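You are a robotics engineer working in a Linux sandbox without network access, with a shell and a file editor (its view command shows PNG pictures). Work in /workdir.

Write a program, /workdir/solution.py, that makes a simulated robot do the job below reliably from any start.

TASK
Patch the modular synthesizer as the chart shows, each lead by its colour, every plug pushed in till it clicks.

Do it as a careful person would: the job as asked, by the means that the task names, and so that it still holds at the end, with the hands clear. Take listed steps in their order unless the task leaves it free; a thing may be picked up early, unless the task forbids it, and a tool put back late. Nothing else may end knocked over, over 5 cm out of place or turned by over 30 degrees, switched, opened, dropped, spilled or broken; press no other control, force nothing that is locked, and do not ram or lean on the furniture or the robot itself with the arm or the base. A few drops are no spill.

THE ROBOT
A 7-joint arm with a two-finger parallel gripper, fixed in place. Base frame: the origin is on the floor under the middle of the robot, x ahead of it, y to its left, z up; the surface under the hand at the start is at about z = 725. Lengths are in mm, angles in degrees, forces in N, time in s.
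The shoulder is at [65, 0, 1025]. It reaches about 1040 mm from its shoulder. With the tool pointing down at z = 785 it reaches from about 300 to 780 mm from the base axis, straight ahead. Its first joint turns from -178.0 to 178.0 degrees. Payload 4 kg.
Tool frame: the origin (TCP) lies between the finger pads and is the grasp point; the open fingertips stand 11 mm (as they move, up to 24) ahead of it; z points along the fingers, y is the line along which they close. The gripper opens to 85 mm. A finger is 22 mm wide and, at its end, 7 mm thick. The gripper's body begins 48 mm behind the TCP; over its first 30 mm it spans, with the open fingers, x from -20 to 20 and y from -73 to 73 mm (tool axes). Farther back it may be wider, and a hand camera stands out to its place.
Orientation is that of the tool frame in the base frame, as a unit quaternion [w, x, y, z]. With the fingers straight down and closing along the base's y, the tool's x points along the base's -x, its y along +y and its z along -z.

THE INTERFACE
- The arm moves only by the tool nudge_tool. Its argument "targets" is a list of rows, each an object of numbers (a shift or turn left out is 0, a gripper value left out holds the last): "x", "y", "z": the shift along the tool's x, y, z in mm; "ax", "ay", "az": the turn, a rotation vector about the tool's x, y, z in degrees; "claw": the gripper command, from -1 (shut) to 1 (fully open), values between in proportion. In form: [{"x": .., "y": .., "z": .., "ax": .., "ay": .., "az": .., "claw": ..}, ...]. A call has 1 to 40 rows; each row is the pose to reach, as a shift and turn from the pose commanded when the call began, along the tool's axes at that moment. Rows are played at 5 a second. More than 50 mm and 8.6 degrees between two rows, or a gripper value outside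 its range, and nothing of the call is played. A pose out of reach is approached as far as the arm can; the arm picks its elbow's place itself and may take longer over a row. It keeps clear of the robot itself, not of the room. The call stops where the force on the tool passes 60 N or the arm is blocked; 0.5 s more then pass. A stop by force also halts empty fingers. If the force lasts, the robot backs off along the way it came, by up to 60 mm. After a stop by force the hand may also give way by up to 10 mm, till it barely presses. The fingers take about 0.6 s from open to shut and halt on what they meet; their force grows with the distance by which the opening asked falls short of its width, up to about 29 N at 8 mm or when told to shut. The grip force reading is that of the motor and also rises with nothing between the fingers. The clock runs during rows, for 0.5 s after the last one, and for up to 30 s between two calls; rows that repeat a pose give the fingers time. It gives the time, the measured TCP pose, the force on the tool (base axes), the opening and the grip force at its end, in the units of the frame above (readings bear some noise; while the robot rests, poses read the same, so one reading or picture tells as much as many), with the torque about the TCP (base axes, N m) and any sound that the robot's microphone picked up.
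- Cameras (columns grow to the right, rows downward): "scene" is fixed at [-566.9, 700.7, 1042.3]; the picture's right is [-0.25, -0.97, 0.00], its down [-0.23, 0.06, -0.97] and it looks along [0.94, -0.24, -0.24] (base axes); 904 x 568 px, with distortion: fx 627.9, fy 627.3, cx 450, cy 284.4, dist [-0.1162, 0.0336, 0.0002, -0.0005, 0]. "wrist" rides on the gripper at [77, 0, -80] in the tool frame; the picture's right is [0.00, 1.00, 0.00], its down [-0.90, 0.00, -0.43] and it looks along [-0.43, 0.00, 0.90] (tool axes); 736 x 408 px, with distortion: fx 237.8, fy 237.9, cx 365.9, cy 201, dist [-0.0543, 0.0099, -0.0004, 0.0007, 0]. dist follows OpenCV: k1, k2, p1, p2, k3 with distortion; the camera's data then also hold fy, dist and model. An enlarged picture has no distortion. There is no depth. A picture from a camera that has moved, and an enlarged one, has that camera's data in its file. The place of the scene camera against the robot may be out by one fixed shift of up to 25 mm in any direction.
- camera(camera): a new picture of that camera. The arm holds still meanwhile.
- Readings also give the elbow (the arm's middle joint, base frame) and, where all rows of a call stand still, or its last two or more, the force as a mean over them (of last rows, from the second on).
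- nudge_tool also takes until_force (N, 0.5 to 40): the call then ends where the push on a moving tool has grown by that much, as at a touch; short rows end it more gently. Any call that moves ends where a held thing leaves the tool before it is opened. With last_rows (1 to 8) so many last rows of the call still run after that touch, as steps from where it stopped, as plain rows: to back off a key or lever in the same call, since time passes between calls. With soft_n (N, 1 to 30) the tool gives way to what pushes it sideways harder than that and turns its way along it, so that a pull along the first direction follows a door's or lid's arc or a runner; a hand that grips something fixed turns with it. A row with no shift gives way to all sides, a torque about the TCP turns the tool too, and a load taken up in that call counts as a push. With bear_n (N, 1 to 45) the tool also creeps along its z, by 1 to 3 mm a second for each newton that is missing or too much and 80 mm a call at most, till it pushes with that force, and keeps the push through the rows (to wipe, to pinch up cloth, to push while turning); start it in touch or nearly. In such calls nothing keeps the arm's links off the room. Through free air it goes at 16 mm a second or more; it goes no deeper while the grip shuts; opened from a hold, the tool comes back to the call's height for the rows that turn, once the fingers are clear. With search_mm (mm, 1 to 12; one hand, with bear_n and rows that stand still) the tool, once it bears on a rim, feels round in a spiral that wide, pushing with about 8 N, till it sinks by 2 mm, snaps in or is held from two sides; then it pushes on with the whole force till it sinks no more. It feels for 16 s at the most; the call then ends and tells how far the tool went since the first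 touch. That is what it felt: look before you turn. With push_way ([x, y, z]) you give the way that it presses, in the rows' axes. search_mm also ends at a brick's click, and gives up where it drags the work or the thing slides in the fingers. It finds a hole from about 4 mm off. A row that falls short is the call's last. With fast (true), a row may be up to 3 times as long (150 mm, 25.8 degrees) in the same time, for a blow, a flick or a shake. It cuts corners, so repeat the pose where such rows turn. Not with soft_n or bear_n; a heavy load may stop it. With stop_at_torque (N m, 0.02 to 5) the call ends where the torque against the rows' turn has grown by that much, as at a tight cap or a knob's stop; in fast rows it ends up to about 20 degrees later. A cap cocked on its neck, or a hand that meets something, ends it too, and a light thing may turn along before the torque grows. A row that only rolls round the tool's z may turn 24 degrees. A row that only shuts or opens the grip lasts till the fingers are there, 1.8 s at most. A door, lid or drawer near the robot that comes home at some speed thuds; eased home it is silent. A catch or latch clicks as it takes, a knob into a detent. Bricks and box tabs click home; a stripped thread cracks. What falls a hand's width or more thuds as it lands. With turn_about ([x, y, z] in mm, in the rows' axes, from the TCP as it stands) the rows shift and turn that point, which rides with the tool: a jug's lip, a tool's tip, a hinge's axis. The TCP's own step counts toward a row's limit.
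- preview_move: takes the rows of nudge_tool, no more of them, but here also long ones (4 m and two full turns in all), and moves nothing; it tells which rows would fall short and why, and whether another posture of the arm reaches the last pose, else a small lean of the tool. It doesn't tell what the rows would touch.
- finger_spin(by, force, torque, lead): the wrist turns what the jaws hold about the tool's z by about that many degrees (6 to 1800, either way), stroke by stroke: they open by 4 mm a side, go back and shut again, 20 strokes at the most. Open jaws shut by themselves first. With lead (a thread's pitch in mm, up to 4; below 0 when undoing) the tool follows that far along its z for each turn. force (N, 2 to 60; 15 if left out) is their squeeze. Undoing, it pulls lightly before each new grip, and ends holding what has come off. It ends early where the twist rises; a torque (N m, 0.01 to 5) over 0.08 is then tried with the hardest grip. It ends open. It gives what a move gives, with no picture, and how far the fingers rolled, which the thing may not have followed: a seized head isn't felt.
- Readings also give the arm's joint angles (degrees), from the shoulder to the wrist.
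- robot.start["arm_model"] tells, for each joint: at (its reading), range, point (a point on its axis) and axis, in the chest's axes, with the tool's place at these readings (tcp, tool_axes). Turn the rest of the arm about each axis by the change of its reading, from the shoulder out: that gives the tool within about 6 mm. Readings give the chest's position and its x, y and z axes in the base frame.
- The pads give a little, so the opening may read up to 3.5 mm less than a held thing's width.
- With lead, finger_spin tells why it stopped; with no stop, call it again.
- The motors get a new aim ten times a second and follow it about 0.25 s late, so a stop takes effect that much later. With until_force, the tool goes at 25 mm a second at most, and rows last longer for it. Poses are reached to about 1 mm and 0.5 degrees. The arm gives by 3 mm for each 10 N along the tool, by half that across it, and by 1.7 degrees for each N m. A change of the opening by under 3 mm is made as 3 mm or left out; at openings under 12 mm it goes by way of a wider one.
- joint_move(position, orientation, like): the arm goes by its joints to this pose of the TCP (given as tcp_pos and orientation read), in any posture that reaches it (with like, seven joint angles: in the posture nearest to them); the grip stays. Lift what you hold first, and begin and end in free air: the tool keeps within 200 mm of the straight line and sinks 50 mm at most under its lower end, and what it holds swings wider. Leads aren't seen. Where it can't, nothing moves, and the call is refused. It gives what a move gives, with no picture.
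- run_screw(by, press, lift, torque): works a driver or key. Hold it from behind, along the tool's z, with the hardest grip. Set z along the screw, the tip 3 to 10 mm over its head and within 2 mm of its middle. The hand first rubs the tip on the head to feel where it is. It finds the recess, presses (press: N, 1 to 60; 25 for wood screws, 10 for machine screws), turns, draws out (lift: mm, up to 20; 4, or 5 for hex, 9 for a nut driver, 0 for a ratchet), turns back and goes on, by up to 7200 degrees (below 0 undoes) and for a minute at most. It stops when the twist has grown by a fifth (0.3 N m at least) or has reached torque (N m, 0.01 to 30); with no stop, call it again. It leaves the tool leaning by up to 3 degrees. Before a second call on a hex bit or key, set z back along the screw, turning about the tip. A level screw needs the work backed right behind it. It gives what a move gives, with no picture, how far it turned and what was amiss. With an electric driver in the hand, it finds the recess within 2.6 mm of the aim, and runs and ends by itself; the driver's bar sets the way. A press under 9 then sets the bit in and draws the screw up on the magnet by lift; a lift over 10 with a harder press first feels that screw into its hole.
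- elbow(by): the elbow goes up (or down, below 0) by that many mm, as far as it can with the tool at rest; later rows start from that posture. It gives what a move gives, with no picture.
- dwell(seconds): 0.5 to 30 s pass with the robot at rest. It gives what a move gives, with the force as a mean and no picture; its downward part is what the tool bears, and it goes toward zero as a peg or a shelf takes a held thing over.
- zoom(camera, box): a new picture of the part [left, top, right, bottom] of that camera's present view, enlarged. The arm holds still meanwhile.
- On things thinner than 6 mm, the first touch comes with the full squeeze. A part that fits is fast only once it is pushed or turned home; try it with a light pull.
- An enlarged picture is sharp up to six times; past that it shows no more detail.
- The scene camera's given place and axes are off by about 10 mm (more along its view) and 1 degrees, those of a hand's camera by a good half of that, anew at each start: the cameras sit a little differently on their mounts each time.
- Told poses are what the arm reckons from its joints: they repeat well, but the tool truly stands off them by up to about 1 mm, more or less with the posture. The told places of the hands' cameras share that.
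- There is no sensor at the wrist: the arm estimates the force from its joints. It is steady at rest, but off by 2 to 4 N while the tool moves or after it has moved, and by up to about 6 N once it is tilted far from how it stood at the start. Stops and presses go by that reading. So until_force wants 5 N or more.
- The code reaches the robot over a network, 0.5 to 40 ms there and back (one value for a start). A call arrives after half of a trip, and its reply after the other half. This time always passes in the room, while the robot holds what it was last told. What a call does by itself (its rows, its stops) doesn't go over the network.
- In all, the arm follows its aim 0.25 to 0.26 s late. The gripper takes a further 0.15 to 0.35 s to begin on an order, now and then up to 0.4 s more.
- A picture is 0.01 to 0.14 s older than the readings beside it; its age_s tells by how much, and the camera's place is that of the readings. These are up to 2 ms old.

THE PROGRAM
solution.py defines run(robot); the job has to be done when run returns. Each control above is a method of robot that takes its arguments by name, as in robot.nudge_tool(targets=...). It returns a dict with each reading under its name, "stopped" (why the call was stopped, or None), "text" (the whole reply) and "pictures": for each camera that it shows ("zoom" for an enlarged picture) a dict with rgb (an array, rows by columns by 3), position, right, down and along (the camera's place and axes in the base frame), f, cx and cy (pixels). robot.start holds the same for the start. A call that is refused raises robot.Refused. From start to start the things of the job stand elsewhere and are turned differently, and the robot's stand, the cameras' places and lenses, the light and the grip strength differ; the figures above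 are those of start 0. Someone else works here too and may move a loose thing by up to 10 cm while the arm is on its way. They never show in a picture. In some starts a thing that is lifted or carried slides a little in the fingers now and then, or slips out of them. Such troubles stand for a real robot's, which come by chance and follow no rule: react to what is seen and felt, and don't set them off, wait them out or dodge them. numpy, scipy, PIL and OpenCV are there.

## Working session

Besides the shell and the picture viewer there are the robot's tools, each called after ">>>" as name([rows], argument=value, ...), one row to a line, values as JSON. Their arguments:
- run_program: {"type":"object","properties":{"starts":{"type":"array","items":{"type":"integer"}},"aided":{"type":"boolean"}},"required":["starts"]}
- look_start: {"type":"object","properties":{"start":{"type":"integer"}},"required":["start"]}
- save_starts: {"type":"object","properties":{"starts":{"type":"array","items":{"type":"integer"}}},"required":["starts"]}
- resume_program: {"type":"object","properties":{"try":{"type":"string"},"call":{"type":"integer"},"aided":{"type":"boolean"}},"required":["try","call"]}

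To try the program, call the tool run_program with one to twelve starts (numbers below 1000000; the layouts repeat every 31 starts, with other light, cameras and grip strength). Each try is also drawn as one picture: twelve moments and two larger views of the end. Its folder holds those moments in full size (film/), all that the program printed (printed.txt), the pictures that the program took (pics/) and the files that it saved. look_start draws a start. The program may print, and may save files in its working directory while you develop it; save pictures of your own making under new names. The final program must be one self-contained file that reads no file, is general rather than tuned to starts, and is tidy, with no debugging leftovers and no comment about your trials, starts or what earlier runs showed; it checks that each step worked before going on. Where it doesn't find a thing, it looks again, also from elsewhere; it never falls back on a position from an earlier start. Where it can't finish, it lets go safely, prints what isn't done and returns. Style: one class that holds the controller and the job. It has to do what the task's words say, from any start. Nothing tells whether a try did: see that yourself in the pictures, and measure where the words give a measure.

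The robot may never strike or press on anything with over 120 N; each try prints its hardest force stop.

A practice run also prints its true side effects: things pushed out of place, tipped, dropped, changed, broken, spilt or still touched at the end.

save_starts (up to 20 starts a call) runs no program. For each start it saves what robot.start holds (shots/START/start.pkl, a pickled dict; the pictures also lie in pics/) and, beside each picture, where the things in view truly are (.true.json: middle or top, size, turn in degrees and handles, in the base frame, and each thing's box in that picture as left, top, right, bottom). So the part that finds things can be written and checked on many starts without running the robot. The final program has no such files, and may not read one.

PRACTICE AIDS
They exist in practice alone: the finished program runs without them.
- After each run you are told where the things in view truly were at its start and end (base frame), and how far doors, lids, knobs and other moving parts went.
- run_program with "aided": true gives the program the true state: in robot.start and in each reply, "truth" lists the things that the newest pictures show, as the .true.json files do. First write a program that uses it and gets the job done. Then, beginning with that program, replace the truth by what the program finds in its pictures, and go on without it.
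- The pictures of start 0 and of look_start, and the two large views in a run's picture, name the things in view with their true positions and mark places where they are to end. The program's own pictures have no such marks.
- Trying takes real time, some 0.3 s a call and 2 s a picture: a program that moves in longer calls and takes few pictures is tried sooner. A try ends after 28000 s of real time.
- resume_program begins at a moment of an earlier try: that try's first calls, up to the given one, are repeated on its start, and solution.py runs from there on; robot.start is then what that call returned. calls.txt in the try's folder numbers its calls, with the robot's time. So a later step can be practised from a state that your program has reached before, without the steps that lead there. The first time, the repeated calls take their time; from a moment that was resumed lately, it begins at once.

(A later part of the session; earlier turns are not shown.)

>>> resume_program(try="012_start0", call=1)

```text
start 0: the program ran to its end; ended at 9 s after 261 calls; force stops 0; side effects: none; picture: runs/014_start0/film.png
truly, at the start (base frame, mm): patch lead middle [-40.0, 581.0, 728.0]; patch plug middle [54.0, 517.0, 731.0], turned 174.0 degrees; patch plug middle [70.0, 552.0, 731.0], turned -129.0 degrees; patch lead middle [136.0, 780.0, 728.0]; patch plug middle [180.0, 676.0, 731.0], turned 51.0 degrees; patch plug middle [212.0, 696.0, 731.0], turned 85.0 degrees; patch lead middle [288.0, 158.0, 728.0]; patch plug middle [221.0, 249.0, 731.0], turned 176.0 degrees; patch plug middle [255.0, 266.0, 731.0], turned -177.0 degrees; patch lead middle [-111.0, 497.0, 724.0]; patch plug middle [-5.0, 458.0, 731.0], turned -100.0 degrees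; patch plug middle [1.0, 495.0, 731.0], turned -100.0 degrees; patch lead middle [527.0, 227.0, 728.0]; patch lead middle [54.0, 694.0, 728.0]; patch plug middle [106.0, 594.0, 731.0], turned 58.0 degrees; patch plug middle [136.0, 616.0, 731.0], turned 58.0 degrees
truly, at the end (base frame, mm): patch lead middle [-40.0, 581.0, 728.0]; patch plug middle [54.0, 517.0, 731.0], turned 174.0 degrees; patch plug middle [70.0, 552.0, 731.0], turned -129.0 degrees; patch lead middle [136.0, 780.0, 728.0]; patch plug middle [180.0, 676.0, 731.0], turned 51.0 degrees; patch plug middle [212.0, 696.0, 731.0], turned 85.0 degrees; patch lead middle [288.0, 158.0, 728.0]; patch plug middle [221.0, 249.0, 731.0], turned 176.0 degrees; patch plug middle [255.0, 266.0, 731.0], turned -177.0 degrees; patch lead middle [-111.0, 497.0, 724.0]; patch plug middle [-5.0, 458.0, 731.0], turned -100.0 degrees; patch plug middle [1.0, 495.0, 731.0], turned -100.0 degrees; patch lead middle [527.0, 227.0, 728.0]; patch lead middle [54.0, 694.0, 728.0]; patch plug middle [106.0, 594.0, 731.0], turned 58.0 degrees; patch plug middle [136.0, 616.0, 731.0], turned 58.0 degrees
real 101 cpu 2 calls 262
```

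```bash
cd /workdir; ls; sed -n 1,420p core.py
```

```text
__pycache__
ba0.py
core.py
core_old.py
dev.py
devrun.py
empty.pkl
exp.py
f0.py
lg.sh
m.jpg
mont.py
pics
previews.pkl
resume.json
runs
shots
solution.py
start0
t.py
t2.py
t3.py
te.py
th.py
v
"""Patches a modular synthesizer as its chart shows. Lengths are in mm, forces in N."""
import numpy as np
import cv2
from scipy.optimize import least_squares
from scipy.spatial.transform import Rotation

UP = np.array([0., 0., 1.])
SWIVELS = np.radians(np.arange(-36, 37, 6.))

# The synthesizer. Its axes: u to the right, v to the back, and up (on the panel: out of the panel).
SLOPE = np.radians(20)
PANEL_OVER_TABLE = 56.
TABLE_HEIGHT = 725.
JACKS = {(c, r): np.array([50 * (c - 2.5), 40. * (1 - r), 0.])
         for c in range(6) for r in range(3) if (c, r) != (0, 2)}
KNOBS = np.array([[50 * (c - 2.5), 68., 6.] for c in range(6)])

# The chart draws the same jacks on a board that leans behind the synthesizer.
CHART_SPOTS = np.array([(55. * (c - 2.5), 72 + 43. * (2 - r), 0.) for c, r in JACKS])
CHART_SIZE = 212., 305.

# A plug, measured from the middle of its barrel toward its tip. Rims are (place, radius).
TIP = 26.
SEATED, DETENT = 14., 7.5
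BARREL = np.array([(12, 4.5), (10, 6), (-11, 6), (-12, 5.2)])
PIN = np.array([(TIP, 0.8), (TIP - 2, 1.75)])
SIDE, FRONT, REAR, METAL, POINT, INNER = range(6)
PART_WEIGHTS = np.array([0.7, 1., 1., 1., 1.4, 0.8])
FLANKS = ([(t, 6, SIDE) for t in (-9.5, -6, -2.5, 1, 3.5, 6, 8.5)] + [(t, 1.75, METAL) for t in (17, 19.5, 22)]
          + [(t, 4 + 0.12 * (t + 12), REAR) for t in (-15.5, -18, -20.5)])
CURVES = ((BARREL, (-50, -35, -20, -10, 10, 20, 35, 50), FRONT), (BARREL, (120, 138, -120, -138), REAR),
          (PIN, (-60, -30, 0, 30, 60), POINT))
STEPS = (-11.5, 5.7, (-45, -22, 0, 22, 45)), (-22, 2.8, (-30, 0, 30))
HUES = {'red': (3, 11), 'orange': (24, 10), 'yellow': (47, 13), 'green': (130, 32), 'blue': (219, 20),
        'purple': (268, 27)}

# What it costs to take a plug at these angles from behind: the steeper, the lower the hand leans over the panel.
STEEPNESS = {30: 0, 35: 4, 40: 14, 45: 28}
# Openings of the fingers.
OPEN, HOLDING = 22., 12.


def unit(v):
    v = np.asarray(v, float)
    return v / np.maximum(np.linalg.norm(v, axis=-1, keepdims=True), 1e-9)


def norm(v):
    return np.linalg.norm(v, axis=-1)


def between(a, b):
    return np.degrees(np.arccos(np.clip(np.sum(unit(a) * unit(b), -1), -1, 1)))


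def turn(vector):
    return Rotation.from_rotvec(vector).as_matrix()


def rotvec(matrix):
    return Rotation.from_matrix(matrix).as_rotvec()


def about_z(angle):
    c, s, o = np.cos(angle), np.sin(angle), np.zeros_like(angle)
    return np.stack([c, -s, o, s, c, o, o, o, o + 1], -1).reshape(np.shape(angle) + (3, 3))


def about_y(angle):
    c, s, o = np.cos(angle), np.sin(angle), np.zeros_like(angle)
    return np.stack([c, o, s, o, o + 1, o, -s, o, c], -1).reshape(np.shape(angle) + (3, 3))


def frame(z, x):
    """Axes with this z, and x as near as can be to the given one."""
    z, x = np.broadcast_arrays(unit(z), x)
    x = unit(x - z * np.sum(x * z, -1, keepdims=True))
    return np.stack([x, np.cross(z, x), z], -1)


def level_axes(yaw):
    back = np.array([np.cos(yaw), np.sin(yaw), 0.])
    return np.column_stack([np.cross(back, UP), back, UP])


def panel_axes(yaw):
    return level_axes(yaw) @ turn([SLOPE, 0, 0])


def project(view, points):
    v = (points - view['eye']) @ view['axes']
    depth = np.maximum(v[..., 2], 1)
    x, y = v[..., 0] / depth, v[..., 1] / depth
    if 'dist' in view:
        k1, k2, p1, p2, k3 = view['dist']
        r = np.minimum(x * x + y * y, 6)
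        s = 1 + r * (k1 + r * (k2 + r * k3))
        x, y = (x * s + 2 * p1 * x * y + p2 * (r + 2 * x * x),
                y * s + p1 * (r + 2 * y * y) + 2 * p2 * x * y)
    return np.stack([view['cx'] + view['f'] * x, view['cy'] + view.get('fy', view['f']) * y], -1)


def rays(view, pixels):
    """The lines of sight through pixels, each as long as a unit of depth."""
    matrix = np.array([[view['f'], 0, view['cx']], [0, view.get('fy', view['f']), view['cy']], [0, 0, 1.]])
    flat = cv2.undistortPoints(np.array(pixels, float).reshape(-1, 1, 2), matrix,
                               np.array(view.get('dist', np.zeros(5)), float))[:, 0]
    return np.column_stack([flat, np.ones(len(flat))]) @ view['axes'].T


def sample(image, view, points, outside=0.):
    uv = project(view, points).astype(np.float32)
    shape = uv.shape[:-1]
    count = int(np.prod(shape))
    width = min(count, 1024)
    flat = np.resize(uv.reshape(-1, 2), (-(-count // width), width, 2))
    values = cv2.remap(image, flat, None, cv2.INTER_LINEAR, borderValue=(outside,) * 4)
    return values.reshape((-1,) + image.shape[2:])[:count].reshape(shape + image.shape[2:])


def sheet(origin, a, b, along_a, along_b):
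    return origin + along_a[None, :, None] * a + along_b[:, None, None] * b


def disc(size):
    return cv2.getStructuringElement(cv2.MORPH_ELLIPSE, (size, size))


def fingertip(opening):
    """How far the fingertips stand ahead of the TCP."""
    return 24 - 57 * (1 - np.sqrt(1 - ((opening / 2 - 6.2) / 57) ** 2))


def hand_boxes(opening):
    """The hand as boxes in the tool's axes: [box, low or high corner, axis]."""
    h, t = opening / 2, fingertip(opening)
    paired = [((-11, h, t - 38), (11, h + 7, t)), ((-8, h + 7, t - 45), (8, h + 14, t - 16))]
    return np.array(paired + [((a[0], -b[1], a[2]), (b[0], -a[1], b[2])) for a, b in paired] + [
        ((-20, -h - 33, t - 65), (20, h + 33, t - 42)), ((-20, -h - 48, t - 80), (20, h + 48, t - 65)),
        ((-20, -70, -100), (20, 70, t - 80)), ((-36, -40, -160), (36, 40, -92)), ((-36, -36, -335), (36, 36, -160)),
        ((20, -15, -110), (94, 15, -79)), ((-53, -18, -115), (-29, 18, -80)), ((32, -48, -157), (75, 48, -135))], float)


def hand_points(opening):
    """Points along the edges of the hand's boxes."""
    points = []
    for low, high in hand_boxes(opening):
        step = 12 + 0.2 * max(-high[2], 0)
        ticks = [np.linspace(a, b, 1 + int(np.ceil((b - a) / step))) for a, b in zip(low, high)]
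        grid = np.stack(np.meshgrid(*ticks), -1).reshape(-1, 3)
        points.append(grid[(np.isclose(grid, low) | np.isclose(grid, high)).sum(1) >= 2])
    return np.vstack(points)


def box_distance(offsets):
    """Distance from a convex solid, given the distances from its faces along the last axis."""
    return norm(np.maximum(offsets, 0)) + np.minimum(offsets.max(-1), 0)


class Patcher:
    def __init__(self, robot):
        self.robot = robot
        self.reading = robot.start
        self.aim = self.pose()
        self.opening = robot.start['opening']
        model = robot.start['arm_model']
        points = np.array(model['point']) @ np.array(robot.start['chest axes']) + robot.start['chest position']
        self.joint_range = np.array(model['range'])
        self.shoulder = np.r_[points[0, :2], points[1, 2]]
        self.links = norm(np.diff([points[1], points[3], points[5], self.aim[0]], axis=0))
        self.flange = np.eye(3)
        self.flange = self.tool_axes(np.array(model['at'])).T @ self.aim[1]
        self.mount_error = np.zeros(6)
        wrist = self.make_view(robot.start['pictures']['wrist'])
        self.lens = {k: wrist[k] for k in ('f', 'fy', 'cx', 'cy', 'dist') if k in wrist}
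        self.size = np.array(wrist['rgb'].shape[1::-1], float)
        p, r = self.aim
        self.told_mount = r.T @ (wrist['eye'] - p), r.T @ wrist['axes']
        self.origin = self.yaw = None
        self.chart = np.array([0., 150., 0., np.radians(63)])
        self.patch = {}
        self.plugged = {}
        self.loose = {}
        self.overview = None

    def note(self, *words):  #dev
        pass  #dev

    def show(self, name, view, plugs=(), marks=()):  #dev
        pass  #dev

    # ---- The arm

    def pose(self):
        w, x, y, z = self.reading['orientation']
        return np.array(self.reading['tcp_pos'], float), Rotation.from_quat([x, y, z, w]).as_matrix()

    def joints(self):
        return np.array(self.reading['joint angles'], float)

    def force(self):
        return np.array(self.reading['wrist_force'], float)

    def tool_axes(self, q):
        q = np.radians(q)
        return (about_z(q[..., 0]) @ about_y(q[..., 1]) @ about_z(-q[..., 2]) @ about_y(q[..., 3])
                @ about_z(-q[..., 4]) @ about_y(q[..., 5]) @ about_z(-q[..., 6]) @ self.flange)

    def postures(self, p, r):
        """For each pose, the joint angles of the postures that reach it, and how cramped each of them is."""
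        a, b, c = self.links
        reach = (p - c * r[..., 2] - self.shoulder)[:, None]
        span, line = norm(reach), unit(reach)
        bend = np.arccos(np.clip((span ** 2 - a * a - b * b) / (2 * a * b), -1, 1))
        lift = np.arctan2(b * np.sin(bend), a + b * np.cos(bend))[..., None]
        high = unit(UP - line * line[..., 2:])
        out = np.cos(SWIVELS)[:, None] * high + np.sin(SWIVELS)[:, None] * np.cross(line, high)
        upper, hinge = np.cos(lift) * line + np.sin(lift) * out, np.cross(out, line)
        q1, q2 = np.arctan2(upper[..., 1], upper[..., 0]), np.arccos(np.clip(upper[..., 2], -1, 1))
        behind = np.cos(q1 - np.arctan2(line[..., 1], line[..., 0])) < -0.3
        q1, q2 = np.where(behind, q1 - np.pi * np.sign(q1), q1), np.where(behind, -q2, q2)
        axes = about_z(q1) @ about_y(q2)
        q3 = np.arctan2(np.sum(hinge * axes[..., 0], -1), np.sum(hinge * axes[..., 1], -1))
        q4 = bend + 0 * q3
        rest = np.swapaxes(axes @ about_z(-q3) @ about_y(q4), -1, -2) @ (r @ self.flange.T)[:, None]
        q = np.degrees(np.concatenate([np.stack([
            q1, q2, q3, q4, -np.arctan2(side * rest[..., 1, 2], side * rest[..., 0, 2]),
            side * np.arccos(np.clip(rest[..., 2, 2], -1, 1)),
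            -np.arctan2(side * rest[..., 2, 1], -side * rest[..., 2, 0])], -1) for side in (1, -1)], 1))
        room = (np.minimum(q - self.joint_range[:, 0], self.joint_range[:, 1] - q) * [1, 2, 1, 3, .6, 2, .7]).min(-1)
        return q, np.where(room < 3, np.inf, np.maximum(30 - room, 0) + 0.05 * np.abs(q[..., [4, 6]]).sum(-1)
                           + 0.3 * np.abs(np.degrees(np.tile(SWIVELS, 2))))

    def posture(self, p, r, near):
        """For each pose, the best posture to go to from the joint angles near, and its cost."""
        q, cost = self.postures(p, r)
        cost = cost + 0.08 * norm((q - near) * [1, 1, 1, 1, 1, 1, 0.7])
        best = cost.argmin(1)
        return q[np.arange(len(q)), best], cost.min(1)

    def rows(self, poses, step, swing):
        """Poses along straight lines through the given ones, from the commanded pose on."""
        out = []
        p0, r0 = self.aim
        for p, r in poses:
            w = rotvec(r0.T @ r)
            n = int(np.ceil(max(1, norm(p - p0) / step, np.degrees(norm(w)) / swing)))
            out += [(p0 + (p - p0) * i / n, r0 @ turn(w * i / n)) for i in range(1, n + 1)]
            p0, r0 = p, r
        return out

    def relative(self, poses):
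        p0, r0 = self.aim
        keys = 'x', 'y', 'z', 'ax', 'ay', 'az'
        return [dict(zip(keys, map(float, np.r_[r0.T @ (p - p0), np.degrees(rotvec(r0.T @ r))])))
                for p, r in poses]

    def in_reach(self, poses):
        try:
            text = self.robot.preview_move(targets=self.relative(poses))['text']
        except self.robot.Refused as refusal:
            self.note('preview refused', refusal)
            return False
        if 'fall short' in text: self.note('   preview', len(poses), text[:200])
        return 'fall short' not in text

    def move(self, *poses, step=40., swing=8., settle=0, **options):
        """Goes through the poses; tells whether the arm got to the last without being stopped."""
        path = self.rows(poses, step, swing) + [poses[-1]] * settle
        for i in range(0, len(path), 21):
            part = path[i:i + 21]
            self.reading = self.robot.nudge_tool(targets=self.relative(part), **options)
            self.aim = part[-1]
            if self.reading['stopped']:
                self.note('   move ended', str(self.reading['stopped'])[:90], self.off(self.aim), self.force(), self.joints())
                self.aim = self.pose()
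                return False
        return True

    def shift(self, by, **options):
        return self.move((self.aim[0] + by, self.aim[1]), **options)

    def off(self, pose):
        p, r = self.pose()
        return norm(p - pose[0]) + 150 * norm(rotvec(r.T @ pose[1]))

    def fingers(self, opening):
        self.opening = max(opening, HOLDING)
        self.reading = self.robot.nudge_tool(targets=[{'claw': float(np.clip(opening / 42.5 - 1, -1, 1))}])
        return self.reading['opening']

    def raise_elbow(self):
        """Swings the elbow back to the top, if it has drifted to one side."""
        p, r = self.pose()
        line = unit(p - self.links[2] * r[:, 2] - self.shoulder)
        elbow = np.array(self.reading['elbow']) - self.shoulder
        if between(np.cross(line, elbow), np.cross(line, UP)) > 28:
            before, t = self.joints(), self.reading['t']  #dev
            try:
                self.reading = self.robot.elbow(by=300.)
            except self.robot.Refused:
                pass
            self.note('elbow', before, self.joints(), self.reading['t'] - t, self.off(self.aim))

    def jump(self, p, r, q):
        """Goes to a pose by the joints, which also unwinds the arm."""
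        x, y, z, w = Rotation.from_matrix(r).as_quat()
        try:
            self.reading = self.robot.joint_move(position=[float(v) for v in p], like=[float(v) for v in q],
                                                 orientation=[float(v) for v in (w, x, y, z)])
        except self.robot.Refused as refusal:
            self.note('jump refused', refusal)
            return False
        arrived = self.off((p, r)) < 15
        self.aim = (p, r) if arrived else self.pose()
        return arrived

    # ---- What stands in the hand's way

    def on_panel(self, local):
        return self.origin + np.asarray(local, float) @ panel_axes(self.yaw).T

    def on_table(self, local):
        return self.origin - UP * PANEL_OVER_TABLE + np.asarray(local, float) @ level_axes(self.yaw).T

    def table_place(self, points):
        return (points - self.origin + UP * PANEL_OVER_TABLE) @ level_axes(self.yaw)

    def normal(self):
        return panel_axes(self.yaw)[:, 2]

    def support(self, points):
        """Distance from the table and the synthesizer's case."""
        u, v, w = np.moveaxis(self.table_place(points), -1, 0)
        over = (points - self.origin) @ self.normal() - 4 * (np.abs(u) > 148)
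        return np.minimum(w, box_distance(np.stack([np.abs(u) - 162, np.maximum(-65 - v, v - 100), over], -1)))

    def chart_frame(self, chart):
        """The middle of the chart's foot and its axes, for its shift along u and v, its turn and its slope."""
        return self.on_table([chart[0], chart[1], 0]), level_axes(self.yaw + chart[2]) @ turn([chart[3], 0, 0])

    def chart_distance(self, points):
        foot, axes = self.chart_frame(self.chart)
        across, along, ahead = np.moveaxis((points - foot) @ axes, -1, 0)
        return box_distance(np.stack([np.abs(across) - CHART_SIZE[0], along - CHART_SIZE[1], ahead - 3], -1))

    def clearance(self, points):
        """Distance from all that is hard: the supports, the knobs, the chart, and the ends of the bench."""
        u, v, w = np.moveaxis(self.table_place(points), -1, 0)
        across, along, over = np.moveaxis((points - self.origin) @ panel_axes(self.yaw), -1, 0)
        column = np.clip(np.round(across / 50 + 2.5), 0, 5) * 50 - 125
        knobs = box_distance(np.stack([np.hypot(across - column, along - KNOBS[0, 1]) - 10, over - 15], -1))
        return np.minimum.reduce([self.support(points), knobs, self.chart_distance(points), 548 - u - 0.12 * np.abs(v),
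                                  np.maximum(u + 430, w - 70)])

    def room(self, p, r, opening):
        """For each pose, how clear of hard things the hand is; parts far from the fingertips want a margin."""
        points = hand_points(opening)
        margin = np.clip(0.05 * (norm(points - [0, 0, 24]) - 30), 0, 12)
        room = (self.clearance(p[:, None] + points @ np.swapaxes(r, 1, 2)) - margin).min(1)
        if self.plugged:
            plugs = self.on_panel([JACKS[j] + [0, 0, h] for j in self.plugged for h in (10, 20, 28)])
            room = np.minimum(room, self.gaps(p, r, opening, plugs).min(1) - 7)
        return room

    @staticmethod
    def gaps(p, r, opening, points):
        """Distances of points from the hand: [pose, point]."""
        local = ((points - p[:, None]) @ r).astype(np.float32)
        gaps = np.full(local.shape[:2], np.inf, np.float32)
        for low, high in hand_boxes(opening).astype(np.float32):
            gaps = np.minimum(gaps, box_distance(np.maximum(low - local, local - high)))
        return gaps

    def brushing(self, p, r, opening):
        """For each pose, a cost for pushing into the cables that rise from the plugs on the panel."""
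        if not self.plugged:
            return np.zeros(len(p))
        heights = np.array([42., 56, 70, 85, 100])
        points = self.on_panel([JACKS[j] + [0, 0, h] for j in self.plugged for h in heights])
        weights = np.tile((42 / heights) ** 2, len(self.plugged))
        return np.clip(8 - self.gaps(p, r, opening, points), 0, 25) @ weights

    def over_cables(self, p, r, opening):
        """For each pose, how far the hand reaches down into the space where the plugged cables arch."""
        if not self.plugged:
            return np.zeros(len(p))
        u, v, w = np.moveaxis(self.table_place(p[:, None] + hand_points(opening) @ np.swapaxes(r, 1, 2)), -1, 0)
        depth = np.minimum.reduce([210 - np.abs(u), v + 150, 150 - v, 170 - w])
        return np.maximum(depth, 0).max(1)

    # ---- Ways through the air

    def route(self, start, near, goal, posture, opening):
        """Poses that lead up from start, across and down to goal, turning as the joints would; None if none do."""
        (p0, r0), (p1, r1) = start, goal
        count = int(np.clip(max(np.abs(posture - near).max() / 22, norm(p1 - p0) / 70), 1, 8)) + 1
        t = np.linspace(0, 1, count + 1)
        r = self.tool_axes(near + t[:, None] * (posture - near))
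        r = r @ turn((1 - t[:, None]) * rotvec(r[0].T @ r0) + t[:, None] * rotvec(r[-1].T @ r1))
        least = min(self.room(np.array([p0, p1]), np.array([r0, r1]), opening).min() - 1, 20)
        best, lowest = None, np.inf
        for rise in (-1000, 0, 50, 100, 160, 230):
            p = p0 + t[:, None] * (p1 - p0)
            p[:, 2] = np.maximum(p[:, 2], max(p0[2], p1[2]) + rise)
            all_p, all_r = np.vstack([p, (p0 + p[0]) / 2, (p1 + p[-1]) / 2]), np.concatenate([r, [r0, r1]])
            if self.room(all_p, all_r, opening).min() < least or np.isinf(self.postures(p, r)[1].min(1)).any():
                continue
            cost = self.over_cables(p, r, opening).mean() * norm(p1 - p0) / 100 + 0.05 * max(rise, -20)
            if cost < lowest:
                best, lowest = list(zip(p, r)) + [goal], cost
        return best and [pose for pose, before in zip(best, [start] + best)
                         if norm(pose[0] - before[0]) + norm(rotvec(before[1].T @ pose[1])) > 1e-3] or None

    def go_to_best(self, p, r, cost, tries=6):
        """Goes to the cheapest of these poses that the arm can get to."""
        for unwound in (False, True):
            self.raise_elbow()
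            q, travel = self.posture(p, r, self.joints())
            total = cost + travel + np.where(self.room(p, r, self.opening) > 15, 0, np.inf)
```

```bash
cd /workdir; sed -n 420,760p core.py
```

```text
            total = cost + travel + np.where(self.room(p, r, self.opening) > 15, 0, np.inf)
            for _ in range(tries):
                k = total.argmin()
                if np.isinf(total[k]):
                    break
                if self.off((p[k], r[k])) < 6:
                    return True
                path = self.route(self.aim, self.joints(), (p[k], r[k]), q[k], self.opening)
                if path and self.in_reach(path) and self.move(*path, settle=1):
                    self.note('went', q[k], self.joints(), self.reading['t'])
                    return True
                total = total + 40 * (norm(q - q[k]) < 45)
                total[k] = np.inf
            if unwound or not self.unwind():
                break
        return False

    def unwind(self):
        """Brings the empty hand high up and the arm into an easy posture."""
        self.note('UNWIND', self.joints())
        self.shift(UP * np.clip(330 - self.table_place(self.aim[0])[2], 0, 250))
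        heading = unit((self.origin - self.shoulder) * [1, 1, 0])
        for side in (1, -1):
            p = self.shoulder * [1, 1, 0] + 430 * heading + UP * (self.on_table([0, 0, 400])[2])
            r = frame(-UP, side * np.cross(UP, heading))
            q, cost = self.postures(p[None], r[None])
            if self.jump(p, r, q[0, (cost[0] + np.abs(q[0, :, 4])).argmin()]):
                return True
        return False

    # ---- The cameras

    def make_view(self, picture, on_hand=True):
        view = {k: picture[k] for k in ('rgb', 'f', 'fy', 'cx', 'cy', 'dist') if k in picture}
        u, _, vt = np.linalg.svd(np.column_stack([picture['right'], picture['down'], picture['along']]))
        view['told'] = np.array(picture['position'], float), u @ vt
        return self.corrected(view, self.mount_error * on_hand)

    @staticmethod
    def corrected(view, error):
        eye, axes = view['told']
        return dict(view, eye=eye + axes @ error[:3], axes=axes @ turn(error[3:]))

    def camera_at(self, p, r):
        told = p + r @ self.told_mount[0], r @ self.told_mount[1]
        return self.corrected(dict(self.lens, told=told), self.mount_error)

    def picture(self):
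        return self.make_view(self.robot.camera(camera='wrist')['pictures']['wrist'])

    def close_up(self, point, half_width):
        camera = self.camera_at(*self.pose())
        depth = max((point - camera['eye']) @ camera['axes'][:, 2], 30)
        half = self.size / 2 * np.clip(camera['f'] * half_width / depth / (self.size[0] / 2), 1 / 6, 0.9)
        middle = np.clip(project(camera, point), half, self.size - half)
        box = [int(round(v)) for v in np.r_[middle - half, middle + half]]
        return self.make_view(self.robot.zoom(camera='wrist', box=box)['pictures']['zoom'])

    def look_at(self, target, distance, liking=None, tilts=(0, 18, 34), above=14.):
        """Brings the hand camera to where it sees target, clear of the fingers.

        liking gives a cost for the directions from the target to the camera and for the tool's axes.
        """
        tilt, around, roll = np.radians([(t, a, s) for t in tilts for a in range(0, 360, 45 if t else 360)
                                         for s in range(0, 360, 30)]).T
        towards = np.column_stack([np.sin(tilt) * np.cos(around), np.sin(tilt) * np.sin(around), np.cos(tilt)])
        towards = towards @ level_axes(self.yaw).T
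        sight = frame(-towards, np.column_stack([np.cos(roll), np.sin(roll), 0 * roll]) @ level_axes(self.yaw).T)
        r = sight @ turn([-np.radians(above), 0, 0]) @ self.told_mount[1].T
        p = target + distance * towards - r @ self.told_mount[0]
        blocked = self.clearance(target + towards[:, None] * np.linspace(25, 200, 8)[:, None]).min(1) < 5
        cost = (0.2 * np.degrees(tilt) + 100 * blocked + 0.5 * self.over_cables(p, r, self.opening)
                + (liking(towards, r) if liking else 0))
        return self.go_to_best(p, r, cost)

    # ---- Finding the synthesizer

    def search_panel(self, view, heights):
        """The score, middle and heading with which the pattern of jacks and knobs best fits a picture."""
        grey = view['rgb'].astype(np.float32).mean(2)
        ground = cv2.morphologyEx(grey, cv2.MORPH_CLOSE, disc(17))
        dark = np.minimum(cv2.GaussianBlur((ground - grey) / (ground + 10), (0, 0), 1.3), 0.35)
        dull = (1 - cv2.GaussianBlur(grey, (0, 0), 1.3) / (ground + 1)
                + np.clip(0.5 - ground / np.percentile(grey, 98), 0, 1)).astype(np.float32)
        marks = np.vstack([list(JACKS.values()), KNOBS])
        blank = np.array([(50 * (c - 2), v, 0) for c in range(5) for v in (-40, 0, 40, 68)]
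                         + [(-125, -40, 0)] * 3 + [(u, v, 0) for u in (-143, 143) for v in (0, 40)], float)
        points = np.vstack([marks, blank])
        kinds = [(round(z, 1), i < len(marks)) for i, z in enumerate((points @ panel_axes(0).T)[:, 2])]
        cell, rim = 3., 60
        xs, ys = np.arange(-300, 1000, cell), np.arange(-950, 950, cell)
        best = (-1,)
        for height in heights:
            planes = {}
            for z, marked in set(kinds):
                grid = sheet(UP * (height + z), np.eye(3)[0], np.eye(3)[1], xs, ys)
                planes[z, marked] = (sample(dark, view, grid) / len(marks) if marked
                                     else -sample(dull, view, grid, 0.1) / len(blank))
            for yaw in np.radians(np.arange(-90, 91, 2.)):
                shifts = np.round((points @ panel_axes(yaw).T)[:, :2] / cell).astype(int)
                score = np.zeros((len(ys) - 2 * rim, len(xs) - 2 * rim), np.float32)
                for (i, j), kind in zip(shifts, kinds):
                    score += planes[kind][rim + j:len(ys) - rim + j, rim + i:len(xs) - rim + i]
                j, i = np.unravel_index(score.argmax(), score.shape)
                if score[j, i] > best[0]:
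                    best = score[j, i], np.array([xs[i + rim], ys[j + rim], height]), yaw
        return best

    def find_rings(self, view, reach, jacks=JACKS, least=0.6):
        """Where the printed rings round the jacks lie in the picture: {jack: (column, row)}."""
        cell = 0.25
        ticks = np.arange(-8, 8.01, cell)
        radius = np.hypot(*np.meshgrid(ticks, ticks))
        pattern = cv2.GaussianBlur(((radius < 4.3) | (radius > 6.5)).astype(np.float32), (0, 0), 1.2)
        mask = ((radius > 4.7) & (radius < 7.9)).astype(np.float32)
        grey = np.log(view['rgb'].astype(np.float32).mean(2) + 12)
        ticks = np.arange(-8 - reach, 8.01 + reach, cell)
        u, v, _ = panel_axes(self.yaw).T
        found = {}
        for jack in jacks:
            middle = self.on_panel(JACKS[jack])
            patch = sample(grey, view, sheet(middle, u, v, ticks, ticks), -1)
            if np.mean(patch < 0) > 0.3:
                continue
            match = np.nan_to_num(cv2.matchTemplate(patch, pattern, cv2.TM_CCOEFF_NORMED, mask=mask), posinf=0)
            j, i = np.unravel_index(match.argmax(), match.shape)
            if match[j, i] < least or not (0 < i < len(match) - 1 and 0 < j < len(match) - 1):
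                continue
            offset = [k + 0.5 * (a - c) / (a - 2 * b + c - 1e-9) for k, (a, b, c)
                      in ((i, match[j, i - 1:i + 2]), (j, match[j - 1:j + 2, i]))]
            du, dv = np.array(offset) * cell - reach
            found[jack] = project(view, middle + du * u + dv * v)
        return found

    def fit_panel(self, sightings):
        """Fits the panel's place and the hand camera's mount to the rings seen from several poses."""
        def residuals(x):
            out = [(x[2:3] - TABLE_HEIGHT - PANEL_OVER_TABLE) / 2, x[4:7] / [6, 6, 12], x[7:10] / 0.012]
            for k, (view, rings) in enumerate(sightings):
                slack = x[10 + 6 * k:16 + 6 * k]
                points = x[:3] + np.array([JACKS[j] for j in rings]) @ panel_axes(x[3]).T
                seen = project(self.corrected(view, x[4:10] + slack), points)
                out += [(seen - np.array(list(rings.values()))).ravel() / 0.3, slack[:3] / 0.5, slack[3:] / 0.002]
            return np.concatenate(out)

        x = np.r_[self.origin, self.yaw, self.mount_error, np.zeros(6 * len(sightings))]
        scale = np.r_[1, 1, 1, 0.005, [1, 1, 1, 0.005, 0.005, 0.005] * (len(sightings) + 1)]
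        x = least_squares(residuals, x, x_scale=scale).x
        fit = least_squares(residuals, x, x_scale=scale, loss='soft_l1', f_scale=2)
        self.origin, self.yaw, self.mount_error = fit.x[:3], fit.x[3], fit.x[4:10]
        self.note('panel', len(sightings[-1][1]), np.median(np.abs(fit.fun)), self.origin, np.degrees(self.yaw), self.mount_error[:3], self.joints())
        return np.median(np.abs(fit.fun))

    def find_synthesizer(self):
        height = TABLE_HEIGHT + PANEL_OVER_TABLE
        scene = self.make_view(self.robot.start['pictures']['scene'], False)
        _, self.origin, self.yaw = self.search_panel(scene, height + np.arange(-30, 31, 10.))
        self.origin[2] = height
        self.look_at(self.origin, 300)
        _, self.origin, self.yaw = self.search_panel(self.picture(), height + np.arange(-10, 21, 10.))
        sightings = []
        axes = level_axes(self.yaw)
        first = np.sign(self.aim[1][:, 0] @ axes[:, 0])
        for towards, side, distance in (((0, -.3, 1), 1, 260), ((.6, -.2, 1), 1, 220), ((0, -.7, 1), 1, 220),
                                        ((0, -.3, 1), -1, 260), ((-.6, -.2, 1), -1, 220)):
            self.look_at(self.origin, distance, lambda t, r: between(t, axes @ (towards * np.array([first, 1, 1])))
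                         + 0.7 * between(r[..., 0], axes @ [side * first, 0.1, 0]))
            view = self.close_up(self.origin, 170)
            rings = self.find_rings(view, 14 if len(sightings) < 2 else 8)
            if len(rings) >= 5:
                sightings.append((view, rings))
                error = self.fit_panel(sightings)
        return len(sightings) >= 3 and error < 1

    # ---- Reading the chart

    def chart_spots(self, view):
        """Where the chart's drawn jacks lie in the picture, or None."""
        foot, axes = self.chart_frame(self.chart)
        grid = sheet(foot, axes[:, 0], axes[:, 1], np.arange(-270., 270), np.arange(10., 250))
        flat = cv2.GaussianBlur(np.log(sample(view['rgb'], view, grid).astype(np.float32) + 10), (0, 0), 0.6)
        edges = ((cv2.Sobel(flat, -1, 1, 0) + 1j * cv2.Sobel(flat, -1, 0, 1)) ** 2).sum(2)
        edges = cv2.GaussianBlur(np.dstack([edges.real, edges.imag]).astype(np.float32), (0, 0), 0.8)
        edges /= norm(edges)[..., None] + 0.1
        x, y = np.meshgrid(np.arange(-10, 11), np.arange(-10, 11))
        ring = np.exp(-((np.hypot(x, y) - 7.2) / 1.8) ** 2 + 2j * np.arctan2(y, x))
        round_ = cv2.filter2D(edges[..., 0], -1, ring.real) + cv2.filter2D(edges[..., 1], -1, ring.imag)
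        j, i = np.nonzero((round_ == cv2.dilate(round_, disc(21))) & (round_ > 0.25 * np.abs(ring).sum()))
        order = np.argsort(-round_[j, i])[:30]
        found, places = (i + 1j * j)[order], grid[j, i][order]
        spots = CHART_SPOTS[:, 0] + 1j * CHART_SPOTS[:, 1]
        guesses = [a + (b - a) / 110 * (spots - spot) for a in found for b in found for spot in spots
                   if abs((b - a) / 110 - 1) < 0.3]
        if not guesses:
            return None
        misses = np.abs(np.array(guesses)[..., None] - found)
        misses = misses[np.minimum(misses.min(2), 14).sum(1).argmin()]
        seen, matched = project(view, places[misses.argmin(1)]), misses.min(1) < 14

        def drawn(chart):
            foot, axes = self.chart_frame(chart)
            return project(view, foot + CHART_SPOTS @ axes.T)

        chart = least_squares(lambda chart: (drawn(chart) - seen)[matched].ravel(), self.chart,
                              x_scale=[1, 1, 0.005, 0.005], loss='soft_l1').x
        spots = drawn(chart)
        apart = norm(spots[:, None] - project(view, places)).min(1) / norm(spots[0] - spots[1])
        self.note('chart', chart[:2], np.degrees(chart[2:]), np.sort(apart)[-4:])
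        if apart.max() > 0.12:
            return None
        self.chart = chart
        return spots

    def chart_leads(self, view):
        """{colour: its two jacks} as the chart shows in this picture, or None if it can't be made out."""
        if self.chart_spots(view) is None:
            return None
        foot, axes = self.chart_frame(self.chart)
        circle = np.array([(np.cos(a), np.sin(a), 0) for a in np.arange(12) * np.pi / 6])
        leads = {}
        for jack, spot in zip(JACKS, CHART_SPOTS):
            middle, inner, paper = (sample(view['rgb'], view, foot + (spot + radius * circle) @ axes.T) + 1.
                                    for radius in (1, 3, 13))
            rgb = np.median(np.vstack([middle, inner]), 0) / np.median(paper, 0)
            hue, saturation, _ = cv2.cvtColor(np.float32([[rgb]]), cv2.COLOR_RGB2HSV)[0, 0]
            if saturation > 0.3:
                colour = min(HUES, key=lambda c: abs((hue - HUES[c][0] + 180) % 360 - 180))
                leads.setdefault(colour, []).append(jack)
            elif middle.mean() > 0.97 * np.median(paper, 0).mean():
                leads.setdefault('white', []).append(jack)
        self.note('chart leads', leads)
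        return leads if leads and all(len(jacks) == 2 for jacks in leads.values()) else None

    def read_chart(self):
        """Reads the chart from several places, till two readings agree."""
        readings = []
        for u, v, distance in ((0, -.7, 370), (-.3, -.6, 400), (.3, -.6, 400), (0, -.4, 340), (0, -1, 300), (0, -.3, 430)):
            foot, axes = self.chart_frame(self.chart)
            middle = foot + axes @ CHART_SPOTS.mean(0)
            towards = level_axes(self.yaw) @ [u, v, 1]
            self.look_at(middle, distance, lambda t, r: between(t, towards), tilts=(18, 34, 45), above=17)
            view = self.close_up(middle, 330)
            self.show('chart', view)
            leads = self.chart_leads(view)
            if leads and leads in readings:
                self.patch = leads
                return True
            readings.append(leads)
        self.patch = max(filter(None, readings), key=len, default={})
        return bool(self.patch)

    # ---- Plugs in pictures

    @staticmethod
    def balanced(rgb):
        """The picture without its colour cast."""
        some = rgb[::6, ::6].reshape(-1, 3) + 1.
        some = some[(some.mean(1) > 50) & (some.max(1) < 252)]
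        chroma, white = some / some.mean(1, keepdims=True), np.array([1.05, 1, 0.95])
        for tolerance in (0.25, 0.12, 0.06):
            grey = np.abs(chroma / white - 1).max(1, initial=0) < tolerance
            if grey.sum() > 50:
                white = np.median(chroma[grey], 0)
        return cv2.GaussianBlur((rgb / white / 255).astype(np.float32), (0, 0), 0.6)

    def tint(self, view, colour):
        """How much each pixel looks like a lead of this colour, from 0 to 1."""
        if 'hsv' not in view:
            rgb = self.balanced(view['rgb'])
            view['hsv'], view['light'] = cv2.cvtColor(rgb, cv2.COLOR_RGB2HSV), np.log(rgb.mean(2) + 0.05)
        if colour not in view:
            hue, saturation, value = np.moveaxis(view['hsv'], 2, 0)
            if colour == 'white':
                distance = max(self.table_place(view['eye'])[2], 100)
                shrink = min(1, distance / view['f'] / 0.8)
                small = cv2.resize(view['light'], None, fx=shrink, fy=shrink, interpolation=cv2.INTER_AREA)
                size = int(34 * view['f'] * shrink / distance) | 1
                ground = cv2.medianBlur(np.uint8(np.clip(small * 75 + 230, 0, 255)), size) / 75 - 230 / 75
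                ground = np.maximum(ground, cv2.morphologyEx(small, cv2.MORPH_OPEN, disc(size // 2 | 1)))
                rise = view['light'] - cv2.resize(ground, view['light'].shape[::-1])
                like = np.clip((rise - 0.04) / 0.1, 0, 1) * np.clip((0.24 - saturation) / 0.08, 0, 1)
            else:
                middle, width = HUES[colour]
                apart = np.abs((hue - middle + 180) % 360 - 180)
                chroma = saturation * value
                like = (np.clip((saturation - 0.17) / 0.2, 0, 1) * np.clip((1.15 - apart / width) / 0.3, 0, 1)
                        * np.clip((chroma - 0.025) / 0.03, 0, 1))
                like = np.minimum(like, np.clip(2 * chroma / (cv2.dilate(chroma * like, disc(7)) + 1e-3) - 0.5, 0, 1))
            view[colour] = like.astype(np.float32)
        return view[colour]

    @staticmethod
    def outline(middles, ways, eye):
        """Points on the edges of plugs seen from eye, their outward normals, and the part that each lies on."""
        ray = unit(middles - eye)
        side = unit(np.cross(ways, ray))
        ahead, across = np.cross(ray, side), np.cross(ways, side)
        cos, sin = np.sum(ways * ray, 1)[:, None], np.sum(ways * ahead, 1)[:, None]
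        t, r, part = np.array([(t, s * r, part) for t, r, part in FLANKS for s in (1, -1)]).T
        points = [t[:, None] * ways[:, None] + r[:, None] * side[:, None]]
        normals, parts = [np.sign(r)[:, None] * side[:, None]], [part]
        for rims, angles, part in CURVES:
            a, b = np.cos(np.radians(angles)), np.sin(np.radians(angles))
            flat = np.maximum(np.hypot(b, a * cos), 1e-6)
            outermost = np.argmax((a * sin)[..., None] * rims[:, 0] + flat[..., None] * rims[:, 1], -1)
            t, r = np.moveaxis(rims[outermost], -1, 0)
            points.append(t[..., None] * ways[:, None] + (r * b / flat)[..., None] * side[:, None]
                          + (r * a * np.sum(across * ahead, 1)[:, None] / flat)[..., None] * across[:, None])
            normals.append(a[:, None] * ahead[:, None] + b[:, None] * side[:, None])
            parts.append(np.full(len(angles), part))
        for t, r, angles in STEPS:
            a, b = np.cos(np.radians(angles))[:, None], np.sin(np.radians(angles))[:, None]
            points.append(t * ways[:, None] + r * (b * side[:, None] + a * across[:, None]))
            normals.append(unit(a * ahead[:, None] + b * (cos * side)[:, None]))
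            parts.append(np.full(len(angles), INNER))
        return middles[:, None] + np.concatenate(points, 1), np.concatenate(normals, 1), np.concatenate(parts)

    def edge_match(self, view, middles, ways, gap):
        """For each point of the plugs' outlines, how clear an edge runs along there, up to 1."""
        if ('edges', gap) not in view:
            width = max(0.8, 0.6 * gap * view['f'] / norm(middles.mean(0) - view['eye']))
            rgb = cv2.GaussianBlur(view['rgb'].astype(np.float32), (0, 0), width)
            slope = (cv2.Sobel(rgb, -1, 1, 0) + 1j * cv2.Sobel(rgb, -1, 0, 1)) * 0.3 * width
            field = (slope ** 2).mean(2) / (rgb.mean(2) + 25) ** 2
            field /= np.abs(field) + 0.12 ** 2
            view['edges', gap] = np.dstack([field.real, field.imag]).astype(np.float32)
        points, normals, parts = self.outline(middles, ways, view['eye'])
        out = (project(view, points + 0.5 * normals) - project(view, points)) @ [1, 1j] + 1e-9
        return ((sample(view['edges', gap], view, points) @ [1, 1j]) * np.abs(out) ** 2 / out ** 2).real, parts

    def colour_match(self, view, colour, middles, ways, gap):
        """How well the colour fills the plugs' outlines and ends at them."""
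        if (colour, gap) not in view:
            scale = view['f'] / norm(middles.mean(0) - view['eye'])
            view[colour, gap] = cv2.GaussianBlur(self.tint(view, colour), (0, 0), max(0.5, 0.7 * gap * scale))
        points, normals, parts = self.outline(middles, ways, view['eye'])
        body = np.isin(parts, (SIDE, FRONT, REAR))
        points, normals = points[:, body], normals[:, body]
        step = sample(view[colour, gap], view, points - gap * normals) - sample(view[colour, gap], view, points + gap * normals)
        inner = middles[:, None] + np.array([7, 2, -3, -8, -16, -21])[:, None] * ways[:, None]
        return 0.8 * step.mean(1) / 0.85 + 0.2 * sample(view[colour, gap], view, inner).mean(1)
```

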